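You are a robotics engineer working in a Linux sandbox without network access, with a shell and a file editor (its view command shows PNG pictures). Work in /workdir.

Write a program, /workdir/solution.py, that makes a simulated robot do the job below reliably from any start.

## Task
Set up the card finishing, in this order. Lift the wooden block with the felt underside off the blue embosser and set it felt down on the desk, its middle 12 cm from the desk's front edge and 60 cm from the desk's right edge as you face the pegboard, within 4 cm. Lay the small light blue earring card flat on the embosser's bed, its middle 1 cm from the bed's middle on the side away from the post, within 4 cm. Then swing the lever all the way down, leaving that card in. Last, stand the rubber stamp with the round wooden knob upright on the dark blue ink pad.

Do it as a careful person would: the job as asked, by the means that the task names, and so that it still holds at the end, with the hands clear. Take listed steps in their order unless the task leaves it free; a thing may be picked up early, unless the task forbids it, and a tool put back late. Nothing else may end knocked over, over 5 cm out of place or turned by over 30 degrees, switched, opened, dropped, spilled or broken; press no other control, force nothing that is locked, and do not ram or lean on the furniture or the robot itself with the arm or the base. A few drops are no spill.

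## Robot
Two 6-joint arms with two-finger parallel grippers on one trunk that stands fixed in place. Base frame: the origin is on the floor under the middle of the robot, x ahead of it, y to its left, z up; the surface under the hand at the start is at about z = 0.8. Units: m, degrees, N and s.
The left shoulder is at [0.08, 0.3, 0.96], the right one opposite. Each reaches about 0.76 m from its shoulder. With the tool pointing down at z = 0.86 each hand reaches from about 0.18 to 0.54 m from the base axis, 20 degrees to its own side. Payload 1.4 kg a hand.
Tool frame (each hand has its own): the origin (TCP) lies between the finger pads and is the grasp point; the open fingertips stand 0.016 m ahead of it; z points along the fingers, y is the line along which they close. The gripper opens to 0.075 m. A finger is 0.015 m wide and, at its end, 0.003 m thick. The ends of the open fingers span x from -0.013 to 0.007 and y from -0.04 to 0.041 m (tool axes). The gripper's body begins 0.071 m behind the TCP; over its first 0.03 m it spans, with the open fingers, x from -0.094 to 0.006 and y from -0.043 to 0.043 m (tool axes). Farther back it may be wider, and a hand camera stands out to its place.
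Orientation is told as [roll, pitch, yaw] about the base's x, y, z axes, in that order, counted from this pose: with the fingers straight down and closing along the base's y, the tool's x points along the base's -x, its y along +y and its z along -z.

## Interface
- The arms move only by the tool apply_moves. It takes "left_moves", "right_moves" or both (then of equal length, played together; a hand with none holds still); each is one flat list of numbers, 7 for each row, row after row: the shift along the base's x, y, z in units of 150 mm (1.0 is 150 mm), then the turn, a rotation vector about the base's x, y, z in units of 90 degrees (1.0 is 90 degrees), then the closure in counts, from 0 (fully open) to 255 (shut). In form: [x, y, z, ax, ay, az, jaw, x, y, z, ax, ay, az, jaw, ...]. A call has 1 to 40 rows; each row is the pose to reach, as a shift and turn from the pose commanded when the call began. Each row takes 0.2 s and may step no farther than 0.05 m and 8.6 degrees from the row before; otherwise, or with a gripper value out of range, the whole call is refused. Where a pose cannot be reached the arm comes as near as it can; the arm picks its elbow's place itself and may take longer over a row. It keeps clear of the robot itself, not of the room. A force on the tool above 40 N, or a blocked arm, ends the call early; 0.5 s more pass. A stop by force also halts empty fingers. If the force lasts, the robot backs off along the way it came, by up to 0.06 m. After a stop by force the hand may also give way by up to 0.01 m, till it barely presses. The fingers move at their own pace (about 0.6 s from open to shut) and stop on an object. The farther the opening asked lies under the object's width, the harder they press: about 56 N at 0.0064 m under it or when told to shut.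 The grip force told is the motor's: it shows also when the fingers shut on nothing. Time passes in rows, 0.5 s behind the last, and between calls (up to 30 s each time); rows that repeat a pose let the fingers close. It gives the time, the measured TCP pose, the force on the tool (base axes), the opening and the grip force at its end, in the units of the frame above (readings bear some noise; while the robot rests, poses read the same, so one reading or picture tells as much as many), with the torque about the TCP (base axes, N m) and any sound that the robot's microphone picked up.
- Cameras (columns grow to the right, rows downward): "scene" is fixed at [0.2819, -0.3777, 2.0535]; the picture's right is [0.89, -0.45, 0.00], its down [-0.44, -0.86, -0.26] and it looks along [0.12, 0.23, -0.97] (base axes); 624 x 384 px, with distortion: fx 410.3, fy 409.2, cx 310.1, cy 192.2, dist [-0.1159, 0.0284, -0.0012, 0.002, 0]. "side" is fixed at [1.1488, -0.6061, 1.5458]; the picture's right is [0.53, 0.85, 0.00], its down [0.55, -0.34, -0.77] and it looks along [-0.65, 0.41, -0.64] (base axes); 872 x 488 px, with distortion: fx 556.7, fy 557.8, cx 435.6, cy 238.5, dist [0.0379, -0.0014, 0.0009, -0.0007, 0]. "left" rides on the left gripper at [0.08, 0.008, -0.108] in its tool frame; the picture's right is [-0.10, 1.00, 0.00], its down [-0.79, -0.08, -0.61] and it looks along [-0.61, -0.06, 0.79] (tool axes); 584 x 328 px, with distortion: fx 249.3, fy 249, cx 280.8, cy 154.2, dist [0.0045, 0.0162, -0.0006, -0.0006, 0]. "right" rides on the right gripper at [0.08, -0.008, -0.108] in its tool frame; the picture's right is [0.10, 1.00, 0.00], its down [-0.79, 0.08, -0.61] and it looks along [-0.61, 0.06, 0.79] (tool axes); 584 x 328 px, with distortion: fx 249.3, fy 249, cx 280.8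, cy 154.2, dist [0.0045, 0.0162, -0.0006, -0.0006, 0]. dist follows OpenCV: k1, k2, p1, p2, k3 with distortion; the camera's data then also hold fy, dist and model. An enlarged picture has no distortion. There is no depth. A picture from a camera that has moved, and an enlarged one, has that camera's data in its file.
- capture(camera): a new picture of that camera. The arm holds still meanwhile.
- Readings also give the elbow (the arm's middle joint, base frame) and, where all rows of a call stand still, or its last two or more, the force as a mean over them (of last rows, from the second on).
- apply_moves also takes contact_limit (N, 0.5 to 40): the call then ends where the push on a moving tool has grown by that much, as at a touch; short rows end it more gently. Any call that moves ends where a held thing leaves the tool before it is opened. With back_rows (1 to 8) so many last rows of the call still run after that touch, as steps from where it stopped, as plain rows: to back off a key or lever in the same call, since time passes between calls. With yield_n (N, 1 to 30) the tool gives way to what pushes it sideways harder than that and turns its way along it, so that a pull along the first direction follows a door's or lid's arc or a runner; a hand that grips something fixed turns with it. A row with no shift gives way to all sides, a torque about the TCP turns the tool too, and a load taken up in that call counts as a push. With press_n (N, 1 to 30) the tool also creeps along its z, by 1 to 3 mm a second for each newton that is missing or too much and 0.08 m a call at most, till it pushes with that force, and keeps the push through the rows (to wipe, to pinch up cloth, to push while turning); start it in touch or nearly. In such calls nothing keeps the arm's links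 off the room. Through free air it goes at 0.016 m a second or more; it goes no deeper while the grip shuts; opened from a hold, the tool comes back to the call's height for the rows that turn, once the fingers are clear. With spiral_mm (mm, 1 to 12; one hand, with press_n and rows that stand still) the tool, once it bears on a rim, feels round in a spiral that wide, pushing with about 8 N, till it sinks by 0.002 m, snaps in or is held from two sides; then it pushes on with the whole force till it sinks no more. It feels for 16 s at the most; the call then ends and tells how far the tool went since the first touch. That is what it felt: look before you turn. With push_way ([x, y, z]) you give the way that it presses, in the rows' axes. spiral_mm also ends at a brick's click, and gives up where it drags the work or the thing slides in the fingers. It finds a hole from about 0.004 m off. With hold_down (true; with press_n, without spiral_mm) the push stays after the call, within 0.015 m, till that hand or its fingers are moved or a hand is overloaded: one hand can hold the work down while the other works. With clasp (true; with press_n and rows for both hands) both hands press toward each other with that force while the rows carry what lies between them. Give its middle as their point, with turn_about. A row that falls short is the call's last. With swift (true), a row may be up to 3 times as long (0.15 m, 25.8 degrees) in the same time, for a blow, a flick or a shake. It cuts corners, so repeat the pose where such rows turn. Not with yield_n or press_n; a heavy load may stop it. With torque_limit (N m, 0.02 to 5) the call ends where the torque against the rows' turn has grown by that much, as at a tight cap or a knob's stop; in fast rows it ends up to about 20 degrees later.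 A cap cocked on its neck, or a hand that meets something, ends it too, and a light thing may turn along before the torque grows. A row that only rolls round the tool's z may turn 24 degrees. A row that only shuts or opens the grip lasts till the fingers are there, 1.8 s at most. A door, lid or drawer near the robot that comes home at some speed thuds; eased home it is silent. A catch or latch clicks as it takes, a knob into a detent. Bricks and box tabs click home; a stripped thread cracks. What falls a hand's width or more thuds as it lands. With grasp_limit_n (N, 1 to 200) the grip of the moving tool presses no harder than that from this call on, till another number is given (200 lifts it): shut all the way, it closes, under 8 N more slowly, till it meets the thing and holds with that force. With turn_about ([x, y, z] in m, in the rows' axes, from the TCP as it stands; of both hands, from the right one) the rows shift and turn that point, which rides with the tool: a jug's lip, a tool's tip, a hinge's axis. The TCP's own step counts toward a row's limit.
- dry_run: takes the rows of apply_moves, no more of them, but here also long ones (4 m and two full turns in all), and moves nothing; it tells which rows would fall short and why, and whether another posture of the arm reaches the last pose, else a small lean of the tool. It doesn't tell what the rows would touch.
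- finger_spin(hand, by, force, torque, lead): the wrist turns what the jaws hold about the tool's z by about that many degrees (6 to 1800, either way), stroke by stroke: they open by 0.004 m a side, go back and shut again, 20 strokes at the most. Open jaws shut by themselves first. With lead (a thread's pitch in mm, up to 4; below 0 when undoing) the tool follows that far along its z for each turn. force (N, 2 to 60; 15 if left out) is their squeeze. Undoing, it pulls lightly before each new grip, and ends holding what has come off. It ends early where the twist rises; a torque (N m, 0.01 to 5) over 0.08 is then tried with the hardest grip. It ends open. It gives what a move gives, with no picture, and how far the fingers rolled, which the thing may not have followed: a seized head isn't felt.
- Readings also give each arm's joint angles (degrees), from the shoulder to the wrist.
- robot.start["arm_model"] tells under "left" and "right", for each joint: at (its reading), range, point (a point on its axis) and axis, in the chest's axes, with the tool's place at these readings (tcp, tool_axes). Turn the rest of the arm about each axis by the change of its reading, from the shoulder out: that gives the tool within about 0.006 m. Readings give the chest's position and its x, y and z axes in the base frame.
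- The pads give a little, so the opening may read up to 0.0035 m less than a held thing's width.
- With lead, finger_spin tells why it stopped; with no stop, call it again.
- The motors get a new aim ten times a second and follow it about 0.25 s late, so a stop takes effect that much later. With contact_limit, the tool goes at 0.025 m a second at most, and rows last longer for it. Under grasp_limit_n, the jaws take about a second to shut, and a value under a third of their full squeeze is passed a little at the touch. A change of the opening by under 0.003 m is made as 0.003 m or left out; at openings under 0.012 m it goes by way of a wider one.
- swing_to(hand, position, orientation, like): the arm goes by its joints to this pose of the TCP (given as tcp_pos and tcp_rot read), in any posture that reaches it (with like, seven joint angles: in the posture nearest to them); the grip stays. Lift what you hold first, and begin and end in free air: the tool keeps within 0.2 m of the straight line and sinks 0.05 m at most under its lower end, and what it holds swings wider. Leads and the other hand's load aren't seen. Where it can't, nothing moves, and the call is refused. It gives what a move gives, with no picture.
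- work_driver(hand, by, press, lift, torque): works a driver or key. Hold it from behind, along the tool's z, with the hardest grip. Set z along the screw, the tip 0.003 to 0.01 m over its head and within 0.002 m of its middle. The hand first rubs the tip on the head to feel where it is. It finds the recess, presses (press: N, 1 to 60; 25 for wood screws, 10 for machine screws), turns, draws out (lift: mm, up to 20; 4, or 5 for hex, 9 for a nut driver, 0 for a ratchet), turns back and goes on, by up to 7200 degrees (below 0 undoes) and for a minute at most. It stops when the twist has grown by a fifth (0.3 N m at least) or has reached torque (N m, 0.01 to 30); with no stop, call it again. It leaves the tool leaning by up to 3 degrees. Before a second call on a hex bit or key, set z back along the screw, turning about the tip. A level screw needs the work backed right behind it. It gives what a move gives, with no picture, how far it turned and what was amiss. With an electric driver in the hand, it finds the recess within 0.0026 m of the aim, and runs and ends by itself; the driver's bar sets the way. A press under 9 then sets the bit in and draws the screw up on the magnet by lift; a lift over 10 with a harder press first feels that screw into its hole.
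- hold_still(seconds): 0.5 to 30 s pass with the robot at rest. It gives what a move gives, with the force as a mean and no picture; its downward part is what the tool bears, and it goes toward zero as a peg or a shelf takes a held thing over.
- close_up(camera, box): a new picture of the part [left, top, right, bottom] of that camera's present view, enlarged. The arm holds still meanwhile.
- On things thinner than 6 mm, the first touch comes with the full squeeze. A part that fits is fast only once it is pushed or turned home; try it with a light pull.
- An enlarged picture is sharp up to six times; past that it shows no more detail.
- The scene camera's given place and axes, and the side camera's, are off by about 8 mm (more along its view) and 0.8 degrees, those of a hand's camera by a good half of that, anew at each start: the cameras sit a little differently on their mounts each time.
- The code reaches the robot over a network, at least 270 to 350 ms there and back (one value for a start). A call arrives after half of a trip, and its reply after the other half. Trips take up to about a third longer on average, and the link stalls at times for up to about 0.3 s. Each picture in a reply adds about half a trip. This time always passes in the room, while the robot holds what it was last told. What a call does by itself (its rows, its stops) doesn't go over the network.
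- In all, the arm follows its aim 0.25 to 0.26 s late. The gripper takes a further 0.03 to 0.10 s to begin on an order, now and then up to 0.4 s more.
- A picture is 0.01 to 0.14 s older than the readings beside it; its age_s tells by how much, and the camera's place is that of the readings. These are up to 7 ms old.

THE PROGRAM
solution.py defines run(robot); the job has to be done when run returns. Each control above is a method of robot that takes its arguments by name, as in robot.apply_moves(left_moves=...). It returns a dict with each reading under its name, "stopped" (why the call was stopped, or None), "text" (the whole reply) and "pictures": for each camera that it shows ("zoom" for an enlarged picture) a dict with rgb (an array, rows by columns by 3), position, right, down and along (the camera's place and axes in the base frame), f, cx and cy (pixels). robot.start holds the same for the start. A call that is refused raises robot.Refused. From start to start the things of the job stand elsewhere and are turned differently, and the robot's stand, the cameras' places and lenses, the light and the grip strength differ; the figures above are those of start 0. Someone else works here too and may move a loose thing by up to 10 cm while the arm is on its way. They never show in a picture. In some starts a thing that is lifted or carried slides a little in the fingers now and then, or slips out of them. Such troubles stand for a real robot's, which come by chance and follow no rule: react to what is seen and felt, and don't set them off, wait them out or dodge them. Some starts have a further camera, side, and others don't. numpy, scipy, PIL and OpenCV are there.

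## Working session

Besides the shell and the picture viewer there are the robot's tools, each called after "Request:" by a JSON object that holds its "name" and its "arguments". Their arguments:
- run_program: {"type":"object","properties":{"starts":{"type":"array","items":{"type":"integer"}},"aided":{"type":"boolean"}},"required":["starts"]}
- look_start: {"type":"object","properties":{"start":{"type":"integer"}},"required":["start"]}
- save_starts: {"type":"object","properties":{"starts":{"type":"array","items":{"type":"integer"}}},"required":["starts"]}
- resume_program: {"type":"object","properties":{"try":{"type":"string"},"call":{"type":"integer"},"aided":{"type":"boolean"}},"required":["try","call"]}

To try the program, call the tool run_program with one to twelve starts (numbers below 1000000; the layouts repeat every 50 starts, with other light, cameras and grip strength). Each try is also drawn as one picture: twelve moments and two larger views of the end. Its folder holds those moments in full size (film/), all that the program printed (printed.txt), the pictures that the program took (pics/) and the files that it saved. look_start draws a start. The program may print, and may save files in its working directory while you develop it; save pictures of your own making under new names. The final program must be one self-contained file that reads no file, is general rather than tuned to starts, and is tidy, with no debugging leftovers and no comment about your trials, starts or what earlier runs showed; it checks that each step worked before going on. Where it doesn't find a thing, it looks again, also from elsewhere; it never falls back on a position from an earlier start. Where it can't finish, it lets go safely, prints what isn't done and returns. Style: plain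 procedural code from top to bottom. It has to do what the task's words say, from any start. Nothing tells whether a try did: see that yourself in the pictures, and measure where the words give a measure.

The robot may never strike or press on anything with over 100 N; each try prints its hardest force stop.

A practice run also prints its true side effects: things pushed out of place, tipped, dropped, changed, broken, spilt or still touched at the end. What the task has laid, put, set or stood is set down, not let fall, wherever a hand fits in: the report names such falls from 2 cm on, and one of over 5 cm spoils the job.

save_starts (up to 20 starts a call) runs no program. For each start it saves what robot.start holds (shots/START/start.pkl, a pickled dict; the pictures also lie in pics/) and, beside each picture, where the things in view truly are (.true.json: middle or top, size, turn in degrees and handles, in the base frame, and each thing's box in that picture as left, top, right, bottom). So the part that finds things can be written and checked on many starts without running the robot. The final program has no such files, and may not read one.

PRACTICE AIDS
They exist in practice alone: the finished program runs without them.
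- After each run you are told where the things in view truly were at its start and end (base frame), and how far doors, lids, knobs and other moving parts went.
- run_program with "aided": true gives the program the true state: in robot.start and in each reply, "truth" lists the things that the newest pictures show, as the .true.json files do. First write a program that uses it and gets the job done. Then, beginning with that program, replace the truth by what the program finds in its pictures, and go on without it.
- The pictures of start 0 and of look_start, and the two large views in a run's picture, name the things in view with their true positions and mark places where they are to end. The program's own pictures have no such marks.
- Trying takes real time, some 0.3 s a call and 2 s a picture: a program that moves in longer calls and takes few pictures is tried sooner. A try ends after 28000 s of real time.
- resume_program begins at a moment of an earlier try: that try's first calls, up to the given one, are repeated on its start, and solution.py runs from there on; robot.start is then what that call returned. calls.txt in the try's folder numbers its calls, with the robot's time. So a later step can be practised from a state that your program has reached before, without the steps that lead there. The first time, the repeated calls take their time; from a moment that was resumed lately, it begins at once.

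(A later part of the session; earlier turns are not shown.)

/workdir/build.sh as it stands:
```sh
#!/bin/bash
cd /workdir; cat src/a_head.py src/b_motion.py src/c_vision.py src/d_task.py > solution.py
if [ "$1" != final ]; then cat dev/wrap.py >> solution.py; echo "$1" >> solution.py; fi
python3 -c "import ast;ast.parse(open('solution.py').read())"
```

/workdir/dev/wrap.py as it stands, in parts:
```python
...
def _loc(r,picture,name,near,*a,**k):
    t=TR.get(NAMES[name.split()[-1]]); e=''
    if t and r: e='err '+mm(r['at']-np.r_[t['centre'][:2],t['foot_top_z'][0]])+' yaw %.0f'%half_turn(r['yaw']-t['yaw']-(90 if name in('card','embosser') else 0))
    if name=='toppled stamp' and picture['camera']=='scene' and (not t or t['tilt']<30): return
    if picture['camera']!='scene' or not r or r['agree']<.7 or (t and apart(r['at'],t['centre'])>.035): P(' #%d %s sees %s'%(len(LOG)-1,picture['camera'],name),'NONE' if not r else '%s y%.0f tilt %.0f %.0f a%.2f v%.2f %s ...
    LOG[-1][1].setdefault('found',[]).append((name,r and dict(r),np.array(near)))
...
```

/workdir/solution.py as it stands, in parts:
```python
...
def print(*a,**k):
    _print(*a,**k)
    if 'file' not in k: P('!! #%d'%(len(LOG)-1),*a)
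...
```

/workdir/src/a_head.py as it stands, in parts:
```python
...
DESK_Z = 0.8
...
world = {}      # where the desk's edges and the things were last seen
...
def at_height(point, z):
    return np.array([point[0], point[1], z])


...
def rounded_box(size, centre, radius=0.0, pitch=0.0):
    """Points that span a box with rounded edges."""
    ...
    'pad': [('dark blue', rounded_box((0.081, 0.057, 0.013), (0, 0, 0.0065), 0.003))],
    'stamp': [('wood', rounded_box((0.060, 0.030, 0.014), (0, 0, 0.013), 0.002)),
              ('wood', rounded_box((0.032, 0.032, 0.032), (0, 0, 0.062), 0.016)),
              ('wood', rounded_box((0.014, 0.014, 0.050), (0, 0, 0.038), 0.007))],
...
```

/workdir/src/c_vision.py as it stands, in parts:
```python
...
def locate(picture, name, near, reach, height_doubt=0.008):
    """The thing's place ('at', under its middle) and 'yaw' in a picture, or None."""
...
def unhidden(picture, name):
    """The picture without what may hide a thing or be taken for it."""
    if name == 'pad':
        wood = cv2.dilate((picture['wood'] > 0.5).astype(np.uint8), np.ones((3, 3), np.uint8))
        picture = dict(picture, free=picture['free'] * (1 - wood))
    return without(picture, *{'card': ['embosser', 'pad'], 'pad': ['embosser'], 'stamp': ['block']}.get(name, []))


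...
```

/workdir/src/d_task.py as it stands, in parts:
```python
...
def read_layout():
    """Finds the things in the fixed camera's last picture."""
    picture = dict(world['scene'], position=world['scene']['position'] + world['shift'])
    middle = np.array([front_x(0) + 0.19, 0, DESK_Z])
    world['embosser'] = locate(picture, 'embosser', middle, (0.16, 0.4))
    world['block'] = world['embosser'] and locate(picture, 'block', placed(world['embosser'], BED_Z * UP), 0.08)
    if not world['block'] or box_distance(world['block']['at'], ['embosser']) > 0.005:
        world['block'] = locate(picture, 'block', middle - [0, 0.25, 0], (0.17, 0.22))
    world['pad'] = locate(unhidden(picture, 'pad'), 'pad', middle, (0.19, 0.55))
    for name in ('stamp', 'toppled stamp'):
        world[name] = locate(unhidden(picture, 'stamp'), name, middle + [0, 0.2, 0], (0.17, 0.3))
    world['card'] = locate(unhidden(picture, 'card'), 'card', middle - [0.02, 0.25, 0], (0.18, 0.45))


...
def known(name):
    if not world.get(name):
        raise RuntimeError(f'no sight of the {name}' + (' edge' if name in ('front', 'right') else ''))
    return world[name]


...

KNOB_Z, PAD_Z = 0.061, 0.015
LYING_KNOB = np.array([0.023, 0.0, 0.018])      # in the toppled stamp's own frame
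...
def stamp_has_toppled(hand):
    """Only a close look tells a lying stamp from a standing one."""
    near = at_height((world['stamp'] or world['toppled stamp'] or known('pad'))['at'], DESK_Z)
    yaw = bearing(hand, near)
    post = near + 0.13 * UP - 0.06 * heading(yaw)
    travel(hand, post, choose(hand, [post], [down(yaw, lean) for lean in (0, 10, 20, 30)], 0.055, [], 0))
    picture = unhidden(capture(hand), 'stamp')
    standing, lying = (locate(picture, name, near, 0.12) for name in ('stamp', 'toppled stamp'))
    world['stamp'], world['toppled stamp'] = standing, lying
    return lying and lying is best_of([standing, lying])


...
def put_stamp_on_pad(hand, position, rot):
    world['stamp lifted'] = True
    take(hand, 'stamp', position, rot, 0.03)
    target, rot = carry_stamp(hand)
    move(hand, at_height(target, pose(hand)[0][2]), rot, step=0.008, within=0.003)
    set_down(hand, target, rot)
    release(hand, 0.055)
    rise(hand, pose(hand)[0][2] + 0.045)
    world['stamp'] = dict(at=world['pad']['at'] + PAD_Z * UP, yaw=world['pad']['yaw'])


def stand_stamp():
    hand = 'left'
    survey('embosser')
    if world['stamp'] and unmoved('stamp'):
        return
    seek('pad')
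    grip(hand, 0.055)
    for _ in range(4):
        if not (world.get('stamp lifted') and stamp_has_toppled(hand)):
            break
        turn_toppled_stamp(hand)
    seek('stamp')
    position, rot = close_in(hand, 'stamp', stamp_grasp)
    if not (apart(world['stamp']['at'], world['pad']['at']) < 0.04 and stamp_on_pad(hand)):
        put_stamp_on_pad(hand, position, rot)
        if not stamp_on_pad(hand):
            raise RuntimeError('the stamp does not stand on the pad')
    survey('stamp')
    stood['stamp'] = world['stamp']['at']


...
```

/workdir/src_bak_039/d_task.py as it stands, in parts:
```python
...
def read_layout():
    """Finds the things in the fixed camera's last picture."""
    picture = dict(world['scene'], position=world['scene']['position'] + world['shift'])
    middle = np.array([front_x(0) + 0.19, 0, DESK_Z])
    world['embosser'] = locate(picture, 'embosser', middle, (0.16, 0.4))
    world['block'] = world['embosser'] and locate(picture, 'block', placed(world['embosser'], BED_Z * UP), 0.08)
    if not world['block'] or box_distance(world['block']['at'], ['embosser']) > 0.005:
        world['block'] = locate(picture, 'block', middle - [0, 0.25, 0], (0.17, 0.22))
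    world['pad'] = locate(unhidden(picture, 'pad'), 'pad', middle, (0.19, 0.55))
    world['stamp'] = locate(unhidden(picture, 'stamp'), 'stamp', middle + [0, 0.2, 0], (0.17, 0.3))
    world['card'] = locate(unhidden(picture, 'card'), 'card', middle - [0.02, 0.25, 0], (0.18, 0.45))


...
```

View /workdir/dev/m1.png

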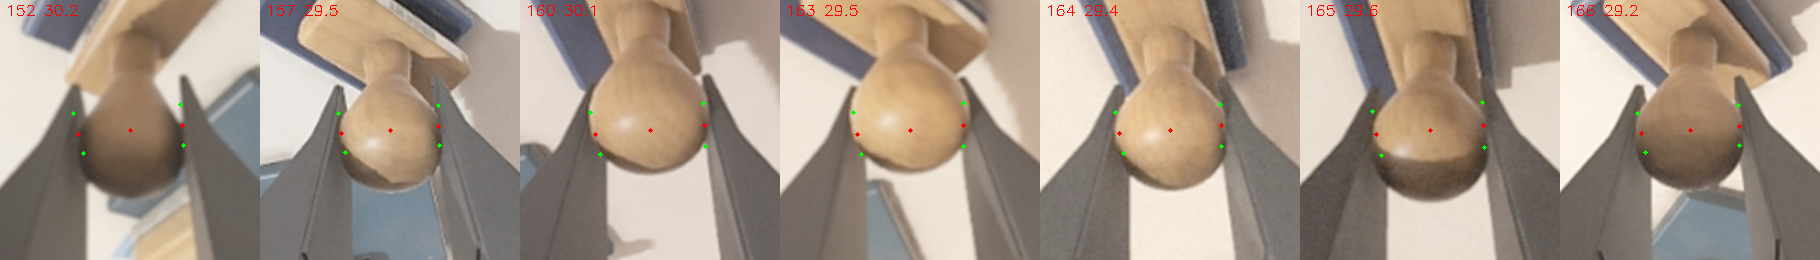

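```bash
cd /workdir; python3 - <<'EOF'
def sub(f,a,b):
    s=open(f).read(); assert s.count(a)==1,(f,a,s.count(a)); open(f,'w').write(s.replace(a,b))
f='src/a_head.py'
sub(f,"rounded_box((0.060, 0.030, 0.014), (0, 0, 0.013), 0.002)","rounded_box((0.060, 0.030, 0.013), (0, 0, 0.0125), 0.002)")
sub(f,"rounded_box((0.032, 0.032, 0.032), (0, 0, 0.062), 0.016)","rounded_box((0.0316, 0.0316, 0.0316), (0, 0, 0.062), 0.0158)")
f='src/d_task.py'
sub(f,"KNOB_Z, PAD_Z = 0.061, 0.015","KNOB_Z, PAD_Z = 0.062, 0.015")
sub(f,"""    for name in ('stamp', 'toppled stamp'):
        world[name] = locate(unhidden(picture, 'stamp'), name, middle + [0, 0.2, 0], (0.17, 0.3))
""","""    world['stamp'] = locate(unhidden(picture, 'stamp'), 'stamp', middle + [0, 0.2, 0], (0.17, 0.3))
""")
sub(f,"""    near = at_height((world['stamp'] or world['toppled stamp'] or known('pad'))['at'], DESK_Z)
""","""    near = at_height(world['stamp']['at'] if world['stamp'] else world['stamp carried'], DESK_Z)
""")
sub(f,"""    world['stamp lifted'] = True
""","""    world['stamp carried'] = (position + world['pad']['at']) / 2      # the middle of its way
""")
sub(f,"world.get('stamp lifted') and stamp_has_toppled(hand)","'stamp carried' in world and stamp_has_toppled(hand)")
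sub('dev/wrap.py',"    if name=='toppled stamp' and picture['camera']=='scene' and (not t or t['tilt']<30): return\n","")
EOF
sed -n '/^# -* the stamp/,/^# -* the job/p' src/d_task.py; awk 'length>120{print FILENAME":"FNR": "length}' src/*.py; grep -B3 -A12 "scene sees stamp NONE" runs/05[678]*/log.txt | cut -c1-150 | head -40
```

```text
# ---------------------------------------------------------------- the stamp

KNOB_Z, PAD_Z = 0.062, 0.015
LYING_KNOB = np.array([0.023, 0.0, 0.018])      # in the toppled stamp's own frame
SHALLOW = 0.007      # the lying knob is held so much nearer to the fingertips, which keeps them off the desk


def stamp_has_toppled(hand):
    """Only a close look tells a lying stamp from a standing one."""
    near = at_height(world['stamp']['at'] if world['stamp'] else world['stamp carried'], DESK_Z)
    yaw = bearing(hand, near)
    post = near + 0.13 * UP - 0.06 * heading(yaw)
    travel(hand, post, choose(hand, [post], [down(yaw, lean) for lean in (0, 10, 20, 30)], 0.055, [], 0))
    picture = unhidden(capture(hand), 'stamp')
    standing, lying = (locate(picture, name, near, 0.12) for name in ('stamp', 'toppled stamp'))
    world['stamp'], world['toppled stamp'] = standing, lying
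    return lying and lying is best_of([standing, lying])


def toppled_grasp(stamp):
    """The more the fingers point toward the lying stamp's foot, the less they have to lean once it stands."""
    knob = placed(stamp, LYING_KNOB)
    orientations = [rot for lean in (40, 30, 15, 0, -15, -30)
                    for rot in (down(stamp['yaw'] + 180, lean), down(stamp['yaw'], -lean))]
    rot = choose('left', [knob], orientations, 0.055, ['embosser', 'pad'])
    return knob - SHALLOW * rot[:, 2], rot


def turn_toppled_stamp(hand):
    """Stands the stamp up on the desk; where the wrist can't do that, it turns the knob toward the robot first."""
    position, rot = close_in(hand, 'toppled stamp', toppled_grasp)
    stamp = world['toppled stamp']
    upright = turn(90 * heading(stamp['yaw'] - 90)) @ rot
    side = np.sign(heading(stamp['yaw']) @ heading(bearing(hand, position) + 90))
    ends = [(stamp['at'] + KNOB_Z * UP, turn([0, 0, twist]) @ upright)
            for twist in sorted(range(-120, 121, 30), key=abs)]
    ends += [(placed(dict(stamp, yaw=stamp['yaw'] + twist), LYING_KNOB), turn([0, 0, twist]) @ rot)
             for twist in side * np.array([120, 90, 60, 30])]
    for knob, target_rot in ends:
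        target = knob - SHALLOW * target_rot[:, 2]
        if fits(hand, [target], target_rot, 0.055, ['embosser', 'pad']):
            break
    else:
        raise RuntimeError('no way to turn the toppled stamp')
    take(hand, 'stamp', position, rot, 0.03)
    move(hand, at_height(position, target[2] + 0.03), rot, step=0.01)
    swing(hand, target + 0.03 * UP, target_rot)
    move(hand, target + 0.012 * UP, target_rot, step=0.008, within=0.004)
    set_down(hand, target, target_rot)
    release(hand, 0.055)
    rise(hand, DESK_Z + 0.13)
    world['stamp'] = stamp


def stamp_grasp(stamp):
    """A pose to take the knob in, from which the hand can also line the stamp up with the pad."""
    knob, over_pad = stamp['at'] + KNOB_Z * UP, at_height(known('pad')['at'], DESK_Z + PAD_Z + KNOB_Z)
    twist = half_turn(world['pad']['yaw'] - stamp['yaw'])
    middle = (bearing('left', knob) + bearing('left', over_pad) - twist) / 2
    for lean, change in itertools.product(range(10, 55, 8), (0, 20, -20, 40, -40)):
        rot = down(middle + change, lean)
        if (fits('left', [knob], rot, 0.055, ['embosser'])
                and fits('left', [over_pad], turn([0, 0, twist]) @ rot, 0.055, ['embosser'])):
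            return knob, rot
    raise RuntimeError('no way to carry the stamp to the pad')


def see_stamp_and_pad(hand, stamp):
    """Finds both in one picture, the stamp near where it should be; either may come out as None."""
    picture = capture(hand)
    world['stamp'] = stamp
    return (locate(unhidden(picture, 'stamp'), 'stamp', stamp['at'], 0.03),
            locate(unhidden(picture, 'pad'), 'pad', world['pad']['at'], 0.12))


def stamp_on_pad(hand):
    stamp, pad = see_stamp_and_pad(hand, world['stamp'])
    return stamp and pad and all(np.abs((stamp['at'] - pad['at']) @ turn([0, 0, pad['yaw']]))[:2] < (0.018, 0.014))


def carry_stamp(hand):
    """Brings the held stamp over the pad, upright and in line with it; gives the pose that stands it there."""
    (here, rot), stamp, pad = pose(hand), world['stamp'], world['pad']
    foot, yaw = rot.T @ (stamp['at'] - here), stamp['yaw']
    height = here[2] + 0.013 + PAD_Z * (apart(stamp['at'], pad['at']) > 0.03)
    move(hand, at_height(here, height), rot, step=0.008)
    aside = 0
    for _ in range(6):
        twist = half_turn(pad['yaw'] - yaw)
        if abs(twist) > 70 and solve(hand, at_height(pad['at'], height), turn([0, 0, twist]) @ rot)[1] < 2:
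            twist -= 180 * np.sign(twist)
        via = way_round(pose(hand)[0], at_height(pad['at'], height), ['embosser'], 0.04)
        if apart(via, pad['at']) > 0.05:
            move(hand, via, turn([0, 0, twist / 2]) @ rot, step=0.02)
        rot, yaw = turn([0, 0, twist]) @ rot, yaw + twist
        short = rot @ [0, aside, 0.045]      # from so much short of the pad, the camera sees both its ends
        move(hand, at_height(pad['at'] - short - rot @ foot, height), rot, step=0.02, within=0.004)
        here = pose(hand)[0]
        stamp, seen = see_stamp_and_pad(hand, dict(at=here + rot @ foot, yaw=yaw))
        if not seen and not aside:           # the stamp may hide it
            aside = 0.05 * np.sign(rot[:, 1] @ (world['embosser']['at'] - pad['at']))
            continue
        world['pad'] = seen
        pad = known('pad')
        leaning = False
        if stamp:      # it may have slid in the fingers; a small lean rights itself when they open
            lean = np.r_[pad['tilt'] - stamp['tilt'], 0]
            leaning = (stamp['agree'] > 0.85 and np.linalg.norm(lean) > 10
                       and in_reach(hand, here + short * [1, 1, 0], turn(lean) @ rot))
            rot = turn(lean * leaning) @ rot
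            foot, yaw = rot.T @ (stamp['at'] - here), stamp['yaw']
        if apart(here + rot @ foot, pad['at'] - short) < 0.015 and not leaning:
            return pad['at'] + PAD_Z * UP - rot @ foot, rot
    raise RuntimeError('the stamp does not line up with the pad')


def put_stamp_on_pad(hand, position, rot):
    world['stamp carried'] = (position + world['pad']['at']) / 2      # the middle of its way
    take(hand, 'stamp', position, rot, 0.03)
    target, rot = carry_stamp(hand)
    move(hand, at_height(target, pose(hand)[0][2]), rot, step=0.008, within=0.003)
    set_down(hand, target, rot)
    release(hand, 0.055)
    rise(hand, pose(hand)[0][2] + 0.045)
    world['stamp'] = dict(at=world['pad']['at'] + PAD_Z * UP, yaw=world['pad']['yaw'])


def stand_stamp():
    hand = 'left'
    survey('embosser')
    if world['stamp'] and unmoved('stamp'):
        return
    seek('pad')
    grip(hand, 0.055)
    for _ in range(4):
        if not ('stamp carried' in world and stamp_has_toppled(hand)):
            break
        turn_toppled_stamp(hand)
    seek('stamp')
    position, rot = close_in(hand, 'stamp', stamp_grasp)
    if not (apart(world['stamp']['at'], world['pad']['at']) < 0.04 and stamp_on_pad(hand)):
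        put_stamp_on_pad(hand, position, rot)
        if not stamp_on_pad(hand):
            raise RuntimeError('the stamp does not stand on the pad')
    survey('stamp')
    stood['stamp'] = world['stamp']['at']


# ---------------------------------------------------------------- the job
runs/056_start155/log.txt- #38 grip 0.075 -> 0.075 0.0 
runs/056_start155/log.txt-== stand_stamp #38 t=86
runs/056_start155/log.txt- #40 travel left [112 595 1000] err [0 -1 -0] q [-80   6   0  93  71  90   0]
runs/056_start155/log.txt: #41 scene sees stamp NONE
runs/056_start155/log.txt- #42 grip 0.055 -> 0.055 0.0 stamp[383 237 816] y-91 t89
runs/056_start155/log.txt- #44 travel left [320 163 938] err [0 1 1] q [ 27   6   0 107  57  90   0]
runs/056_start155/log.txt- #45 left sees stamp NONE
runs/056_start155/log.txt- #45 left sees toppled stamp [381 238 808] y-180 tilt 1 3 a0.97 v1.00 err [-2 1 9] yaw -89
runs/056_start155/log.txt-== turn_toppled_stamp #45 t=103 left
runs/056_start155/log.txt- #47 travel left [308 238 888] err [-0 -1 -0] q [ 20 -25   0 151  16 102  15]
runs/056_start155/log.txt- #48 left sees toppled stamp [375 241 805] y-180 tilt -1 2 a0.93 v1.00 err [-8 4 6] yaw -89
runs/056_start155/log.txt- #49 move [322 241 861] err [-3 1 -3] 1  
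runs/056_start155/log.txt- #50 left sees toppled stamp [375 241 802] y-180 tilt -1 2 a0.92 v1.00 err [-8 4 3] yaw -89
runs/056_start155/log.txt- #51 move [353 241 821] err [-2 0 -2] 1 * 
runs/056_start155/log.txt- #52 grip 0.000 -> 0.0305 26.4 stamp[384 238 816] y-93 t89
runs/056_start155/log.txt- #53 move [353 241 893] err [-2 -0 -0] 0  stamp[380 239 888] y-92 t89
```

```bash
cd /workdir && ls && cat build.sh && wc -l src/*.py && ./build.sh "" && python3 -c "import ast;ast.parse(open('solution.py').read());print('ok')"
```

```text
build.sh
dev
pics
runs
shots
solution.py
src
src_bak_039
src_bak_055
start0
#!/bin/bash
cd /workdir; cat src/a_head.py src/b_motion.py src/c_vision.py src/d_task.py > solution.py
if [ "$1" != final ]; then cat dev/wrap.py >> solution.py; echo "$1" >> solution.py; fi
python3 -c "import ast;ast.parse(open('solution.py').read())"
  129 src/a_head.py
  257 src/b_motion.py
  313 src/c_vision.py
  763 src/d_task.py
 1462 total
ok
```

```bash
cd /workdir && cat src/a_head.py src/b_motion.py
```

```text
"""Card finishing: block off the embosser, card in, lever down, stamp onto the ink pad.

The fixed camera gives the layout. The arms are soft and their readings are off by
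up to some centimetres, so each grasp and push is aimed with that hand's own camera.
Lengths are in metres and angles in degrees.
"""
import contextlib
import itertools

import cv2
import numpy as np
from scipy.optimize import least_squares
from scipy.spatial.transform import Rotation

DESK_Z = 0.8
UP = np.array([0.0, 0.0, 1.0])
TIP = np.array([0.0, 0.0, 0.016])      # the fingertips in the tool frame
OPEN = 0.075

robot = None
now = {}        # the latest readings
aim = {}        # per hand: the commanded position and orientation
jaw = {}        # per hand: the commanded opening
origin = {}     # per hand that holds something: the pose at which that can be put back
white = {}      # per camera: the logarithm of the desk's colour
mount = {}      # per hand: how far its camera sits from the given place (tool frame)
world = {}      # where the desk's edges and the things were last seen
stood = {}      # per thing that has been put in its place: where the fixed camera showed it then


# ---------------------------------------------------------------- geometry

def turn(vector):
    """Rotation matrix of a rotation vector."""
    return cv2.Rodrigues(np.radians(np.asarray(vector, float)))[0]


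def turn_vector(matrix):
    return Rotation.from_matrix(matrix).as_rotvec(degrees=True)


def heading(yaw):
    return np.array([np.cos(np.radians(yaw)), np.sin(np.radians(yaw)), 0.0])


def half_turn(angle):
    """The same line's angle between -90 and 90."""
    return (angle + 90) % 180 - 90


def apart(a, b):
    """Horizontal distance."""
    return float(np.hypot(a[0] - b[0], a[1] - b[1]))


def at_height(point, z):
    return np.array([point[0], point[1], z])


def placed(thing, points):
    """Points of a thing's own frame in the base frame."""
    return thing['at'] + points @ turn([0, 0, thing['yaw']]).T


def pose(hand):
    """Measured position and orientation of the tool."""
    rot = Rotation.from_euler('xyz', now[hand + '_tcp_rot'], degrees=True).as_matrix()
    return np.array(now[hand + '_tcp_pos']), rot @ np.diag([-1.0, 1.0, -1.0])


def down(yaw, lean=0):
    """Fingers down and leaning toward yaw; the camera looks that way too."""
    return turn([0, 0, yaw]) @ turn([0, -lean, 0]) @ np.diag([-1.0, 1.0, -1.0])


def sideways(yaw, dip, side=1):
    """Fingers toward yaw, dipping below the level, one above the other; the camera on their left (1) or right (-1)."""
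    return down(yaw, 90 - dip) @ turn([0, 0, 90 * side])


def rounded_box(size, centre, radius=0.0, pitch=0.0):
    """Points that span a box with rounded edges."""
    corners = np.array(list(itertools.product((-1, 1), repeat=3))) * (np.array(size) / 2 - radius)
    if radius:
        ways = np.array([w for w in itertools.product(range(-2, 3), repeat=3) if any(w)], float)
        ways /= np.linalg.norm(ways, axis=1, keepdims=True)
        corners = (corners[:, None] + radius * ways).reshape(-1, 3)
    return np.unique(corners.round(5), axis=0) @ turn([0, pitch, 0]).T + centre


# The embosser's frame: origin under the middle of its plate, x toward the post.
BED_Z = 0.012
PIVOT = np.array([0.051, 0.0, 0.030])
HANDLE = rounded_box((0.033, 0.030, 0.0105), (-0.004, 0, 0.1215), 0.0035, 49)
RIDGE = HANDLE[HANDLE[:, 2].argmax()] * [1, 0, 1]
CARD_SPOT = np.array([-0.015, 0.0, BED_Z])      # 1 cm from the bed's middle, away from the post

# Each thing as convex parts with their colours, resting on z = 0, long side along x.
SHAPES = {
    'card': [('light blue', rounded_box((0.060, 0.045, 0.001), (0, 0, 0.0005)))],
    'block': [('wood', rounded_box((0.070, 0.040, 0.023), (0, 0, 0.0225), 0.004))],
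    'pad': [('dark blue', rounded_box((0.081, 0.057, 0.013), (0, 0, 0.0065), 0.003))],
    'stamp': [('wood', rounded_box((0.060, 0.030, 0.013), (0, 0, 0.0125), 0.002)),
              ('wood', rounded_box((0.0316, 0.0316, 0.0316), (0, 0, 0.062), 0.0158)),
              ('wood', rounded_box((0.014, 0.014, 0.050), (0, 0, 0.038), 0.007))],
    'toppled stamp': [('wood or red', np.r_[rounded_box((0.014, 0.060, 0.030), (-0.026, 0, 0.016), 0.003),
                                            rounded_box((0.004, 0.054, 0.024), (-0.036, 0, 0.016))]),
                      ('wood or red', np.r_[rounded_box((0.032, 0.032, 0.032), (0.023, 0, 0.016), 0.016),
                                            rounded_box((0.014, 0.014, 0.014), (0, 0, 0.016), 0.007)]),
                      ('wood or red', rounded_box((0.050, 0.014, 0.014), (0, 0, 0.016), 0.007))],
    'embosser': [('blue', rounded_box((0.130, 0.144, BED_Z), (0, 0, BED_Z / 2), 0.002)),
                 ('black', HANDLE)],
}

# A finger's cross sections: z, its reach along -x, its thickness (tool frame).
FINGER = [(0.016, -0.006, 0.003), (0.0, -0.017, 0.007), (-0.033, -0.044, 0.022), (-0.06, -0.095, 0.03)]

# The room that each thing takes: boxes by their low and high corners, in its own frame.
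BOXES = {
    'embosser': [((-0.065, -0.072, 0), (0.065, 0.072, BED_Z)), ((0.005, -0.02, 0.03), (0.065, 0.02, 0.09)),
                 ((-0.02, -0.016, 0.09), (0.04, 0.016, 0.138))],
    'card': [((-0.03, -0.023, 0), (0.03, 0.023, 0.001))],
    'block': [((-0.035, -0.02, 0), (0.035, 0.02, 0.034))],
    'pad': [((-0.043, -0.03, 0), (0.043, 0.03, 0.015))],
    'stamp': [((-0.031, -0.016, 0), (0.031, 0.016, 0.02)), ((-0.016, -0.016, 0.02), (0.016, 0.016, 0.078))],
}
OBSTACLES = ['embosser', 'block', 'pad', 'stamp']


# ---------------------------------------------------------------- the arms

STIFFNESS = np.array([60, 85, 1, 80, 10.5, 10, 10])         # N m a radian
FRICTION = np.array([0.2, 0.8, 0, 0.5, 0.3, 0.3, 0.5])      # how far each joint trails its command
WELL_BENT = 35      # with a straighter elbow, the joints' friction reads as a great force


def call(control, **arguments):
    reply = getattr(robot, control)(**arguments)
    now.update(reply)
    return reply


def joints(hand):
    return np.array(now[hand + '_joint angles'], float)


def chain(hand, angles):
    """The tool's position and orientation at these joint angles, and each joint's axis and a point on it."""
    model = robot.start['arm_model'][hand]
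    rot, offset = np.transpose(robot.start['chest axes']), np.array(robot.start['chest position'])
    axes, points = [], []
    for axis, point, change in zip(np.array(model['axis']), np.array(model['point']), angles - model['at']):
        axes.append(rot @ axis)
        points.append(offset + rot @ point)
        step = turn(axis * change)
        offset, rot = offset + rot @ (point - step @ point), rot @ step
    return offset + rot @ model['tcp'], rot @ np.transpose(model['tool_axes']), np.array(axes), np.array(points)


def solve(hand, position, rot):
    """Joint angles for a pose, and the least room that a joint has left.

    Where the pose is out of reach, the angles come as near as they can and the room is -1.
    """
    model = robot.start['arm_model'][hand]
    low, high = np.array(model['range'], float).T
    low[3] = 20
    angles = np.array([bearing(hand, position) * np.sign(model['axis'][0][2]), 30, 0, 90, 30, 90, 0], float)
    for _ in range(60):
        reached, turned, axes, points = chain(hand, angles)
        miss = np.r_[position - reached, 0.2 * np.radians(turn_vector(rot @ turned.T))]
        if np.linalg.norm(miss) < 1e-4:
            return angles, np.minimum(angles - low, high - angles)[high > low].min()
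        jacobian = np.c_[np.cross(axes, reached - points), 0.2 * axes].T
        jacobian *= np.where(miss @ jacobian > 0, angles < high, angles > low)      # without joints at their limits
        damping = (1e-5 + 0.2 * miss @ miss) * np.eye(6)
        step = np.degrees(jacobian.T @ np.linalg.solve(jacobian @ jacobian.T + damping, miss))
        angles = np.clip(angles + step * 25 / max(25, np.abs(step).max()), low, high)
    return angles, -1


def drawn_in(hand, position, rot):
    """Joint angles for a pose in free air, which is drawn toward the shoulder till the elbow is well bent."""
    for distance in np.arange(0, 0.15, 0.005):
        angles = solve(hand, position - distance * heading(bearing(hand, position)), rot)[0]
        if angles[3] > WELL_BENT:
            break
    return angles


def shoulder(hand):
    return np.add(robot.start['chest position'], robot.start['arm_model'][hand]['point'][0])


def bearing(hand, point):
    """The direction from the shoulder to a point."""
    x, y = point[:2] - shoulder(hand)[:2]
    return np.degrees(np.arctan2(y, x))


def play(hand, path, hold=3, **options):
    """Sends the tool along a list of poses and keeps track of the commanded pose."""
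    path = list(path) + [path[-1]] * hold
    closure = round(255 * (1 - jaw[hand] / OPEN))
    while path:
        position, rot = aim[hand]
        rows = []
        while path and len(rows) < 40 and np.linalg.norm(turn_vector(path[0][1] @ rot.T)) < 160:
            aim[hand] = path.pop(0)
            rows.append([*(aim[hand][0] - position) / 0.15, *turn_vector(aim[hand][1] @ rot.T) / 90, closure])
        try:
            reply = call('apply_moves', **{hand + '_moves': [float(v) for row in rows for v in row]}, **options)
        except robot.Refused:
            aim[hand] = position, rot
            raise
        if reply['stopped']:
            aim[hand] = pose(hand)
            if 'left the tool' in reply['stopped']:
                origin.pop(hand, None)
            raise RuntimeError(reply['stopped'])
        if 'out of reach' in reply['text']:
            raise RuntimeError('the arm fell short of a pose')


def eased(count):
    return (1 - np.cos(np.pi * np.arange(1, count + 1) / count)) / 2


def line(hand, position, rot, step):
    """Rows from the commanded pose straight to another, gently started and ended."""
    start, start_rot = aim[hand]
    rotation = turn_vector(rot @ start_rot.T)
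    count = int(1.6 * max(np.linalg.norm(position - start) / step, np.linalg.norm(rotation) / 8)) + 1
    return [(start + share * (position - start), turn(share * rotation) @ start_rot) for share in eased(count)]


def move(hand, position, rot, step=0.03, within=None):
    """Goes straight to a pose, leading each joint by its friction; with within, till the reading is that near."""
    goal, room = solve(hand, position, rot)
    if room == -1:
        raise RuntimeError('a pose is out of reach')
    for attempt in range(4):
        way = np.sign(goal - joints(hand)) * (np.abs(goal - joints(hand)) > 0.12)
        lead = way * FRICTION
        if attempt:
            trail = solve(hand, *aim[hand])[0] - joints(hand)
            lead = np.where(way == 0, trail, way * np.maximum(FRICTION, way * trail))
        play(hand, line(hand, *chain(hand, goal + lead)[:2], step))
        if within is None or np.linalg.norm(pose(hand)[0] - position) < within:
            return


def swing(hand, position, rot):
    """A long move through free air by the joints, never dipping under the straight line."""
    start, (goal, room) = solve(hand, *aim[hand])[0], solve(hand, position, rot)
    if room == -1:
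        raise RuntimeError('a pose is out of reach')
    for count in itertools.count(3, 2):
        path = [aim[hand]]
        for share in eased(count):
            point, turned = chain(hand, start + share * (goal - start))[:2]
            path.append((at_height(point, max(point[2], (1 - share) * aim[hand][0][2] + share * position[2])), turned))
        if all(np.linalg.norm(b[0] - a[0]) < 0.045 and np.linalg.norm(turn_vector(b[1] @ a[1].T)) < 8.3
               for a, b in zip(path, path[1:])):
            return play(hand, path[1:])


def reset_aim(hand):
    """Pressing and stops shift the commanded pose by an unknown amount; this makes it the measured pose."""
    measured = pose(hand)
    call('swing_to', hand=hand, position=now[hand + '_tcp_pos'], orientation=now[hand + '_tcp_rot'],
         like=now[hand + '_joint angles'])
    aim[hand] = measured


def grip(hand, opening, force=200):
    jaw[hand] = opening
    play(hand, [aim[hand]], hold=0, grasp_limit_n=force)


def holds(hand, width):
    return abs(now[hand + '_finger_gap'] - width) < 0.007 and now[hand + '_gripper_force'] > 4


def set_down(hand, position, rot):
    """Lowers what the hand holds till it stands, then takes the push off."""
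    for depth in (0.01, 0.02, 0.03, 0.04):
        move(hand, position - depth * UP, rot, step=0.005)
        if pose(hand)[0][2] > position[2] - depth + 0.006:
            return play(hand, line(hand, *pose(hand), 0.005))
    raise RuntimeError('nothing took the weight')


def box_distance(points, names):
    """Distance of points from the named things, below 0 inside them."""
    least = np.full(points.shape[:-1], 1.0)
    for name in names:
        if world.get(name):
            local = (points - world[name]['at']) @ turn([0, 0, world[name]['yaw']])
            for low, high in BOXES[name]:
                out = np.maximum(low - local, local - high)
                least = np.minimum(least, np.linalg.norm(np.maximum(out, 0), axis=-1) + np.minimum(out.max(axis=-1), 0))
    return least


def hand_points(opening):
    """Points all over the fingers, the gripper's body and its camera, in the tool frame."""
    heights, backs, thicknesses = np.array(FINGER)[::-1].T
    points = [(x, side * (opening / 2 + y), z) for z in np.linspace(-0.06, 0.005, 6) for side in (-1, 1)
              for x in np.linspace(np.interp(z, heights, backs), 0.006, 4)
              for y in (0, np.interp(z, heights, thicknesses))]
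    points += itertools.product(np.linspace(-0.094, 0.006, 6), np.linspace(-0.05, 0.05, 6), (-0.07, -0.1))
    points += itertools.product(np.linspace(0.03, 0.105, 4), (-0.025, 0, 0.025), (-0.097, -0.135))
    return np.array(points)


def in_reach(hand, position, rot):
    angles, room = solve(hand, position, rot)
    return room > 5 and angles[3] > WELL_BENT


def fits(hand, points, rot, opening, avoid, back=0.08):
    """Whether the hand gets to the points in this orientation, from farther back, clear of desk and things."""
    stations = [point - distance * rot[:, 2] for point in points for distance in (0, back)]
    beyond = [point + 0.008 * heading(bearing(hand, point)) for point in points]
    body = np.array(stations)[:, None] + hand_points(opening) @ rot.T
    return (body[..., 2].min() > DESK_Z and box_distance(body, avoid).min() > 0.006
            and all(in_reach(hand, station, rot) for station in stations + beyond))


def choose(hand, points, orientations, opening, avoid, back=0.08):
    for rot in orientations:
        if fits(hand, points, rot, opening, avoid, back):
            return rot
    raise RuntimeError('no way to get the hand there')


def rise(hand, height):
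    """Draws the hand back along its fingers, then up, as well as it can reach."""
    position, rot = pose(hand)
    back = position - rot[:, 2] * min(0.06, (height - position[2]) / max(-rot[2, 2], 0.1))
    for point in (back, at_height(back, height)):
        if pose(hand)[0][2] < height - 0.01:
            play(hand, line(hand, *chain(hand, drawn_in(hand, point, rot))[:2], 0.025))


def travel(hand, position, rot):
    """Gets the empty hand to a pose above the desk, over whatever stands in the way."""
    body = hand_points(OPEN)
    here = pose(hand)
    low = min(here[0][2], position[2])
    for height in (low, max(low, DESK_Z + 0.12), max(low, DESK_Z + 0.2)):
        raised = [drawn_in(hand, at_height(p, max(p[2], height)), r) for p, r in (here, (position, rot))]
        angles = [joints(hand), *raised, solve(hand, position, rot)[0]]
        swept = np.array([point + body @ turned.T for a, b in zip(angles, angles[1:])
                          for point, turned, _, _ in (chain(hand, a + s * (b - a)) for s in np.linspace(0, 1, 12))])
        if swept[12:24, :, 2].min() > DESK_Z + 0.02 and box_distance(swept[12:24], OBSTACLES).min() > 0.03:
            break
    for station in angles[1:]:
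        if np.abs(station - joints(hand)).max() > 3 or station is angles[-1]:
            swing(hand, *chain(hand, station)[:2])


def park(hand):
    """Takes the arm beside the robot, out of the fixed camera's way."""
    yaw = 80 * np.sign(shoulder(hand)[1])
    place = at_height(shoulder(hand) + 0.3 * heading(yaw), DESK_Z + 0.2)
    if apart(pose(hand)[0], place) > 0.03:
        rise(hand, DESK_Z + 0.13)
        travel(hand, place, down(yaw, 10))


def way_round(start, goal, avoid, margin):
    """The point to head for on the desk so as to get from start to goal past the named things."""
    edge = front_x(start[1])
    vias = [at_height((edge + x, y), DESK_Z) for x in np.arange(0.045, 0.27, 0.01)
            for y in np.arange(min(start[1], goal[1]) - 0.08, max(start[1], goal[1]) + 0.08, 0.01)]
    vias = np.array([at_height(goal, DESK_Z)] + [via for via in vias if apart(via, start) > 0.03])
    cost = 0.02 * (np.arange(len(vias)) > 0)
    for end in (start, goal):
        legs = at_height(end, DESK_Z) - vias
        crowding = np.maximum(margin - box_distance(vias + np.linspace(0, 1, 40)[:, None, None] * legs, avoid), 0)
        cost += np.linalg.norm(legs, axis=1) * (1 + 400 * crowding.mean(axis=0))
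    return at_height(vias[cost.argmin()], goal[2])
```

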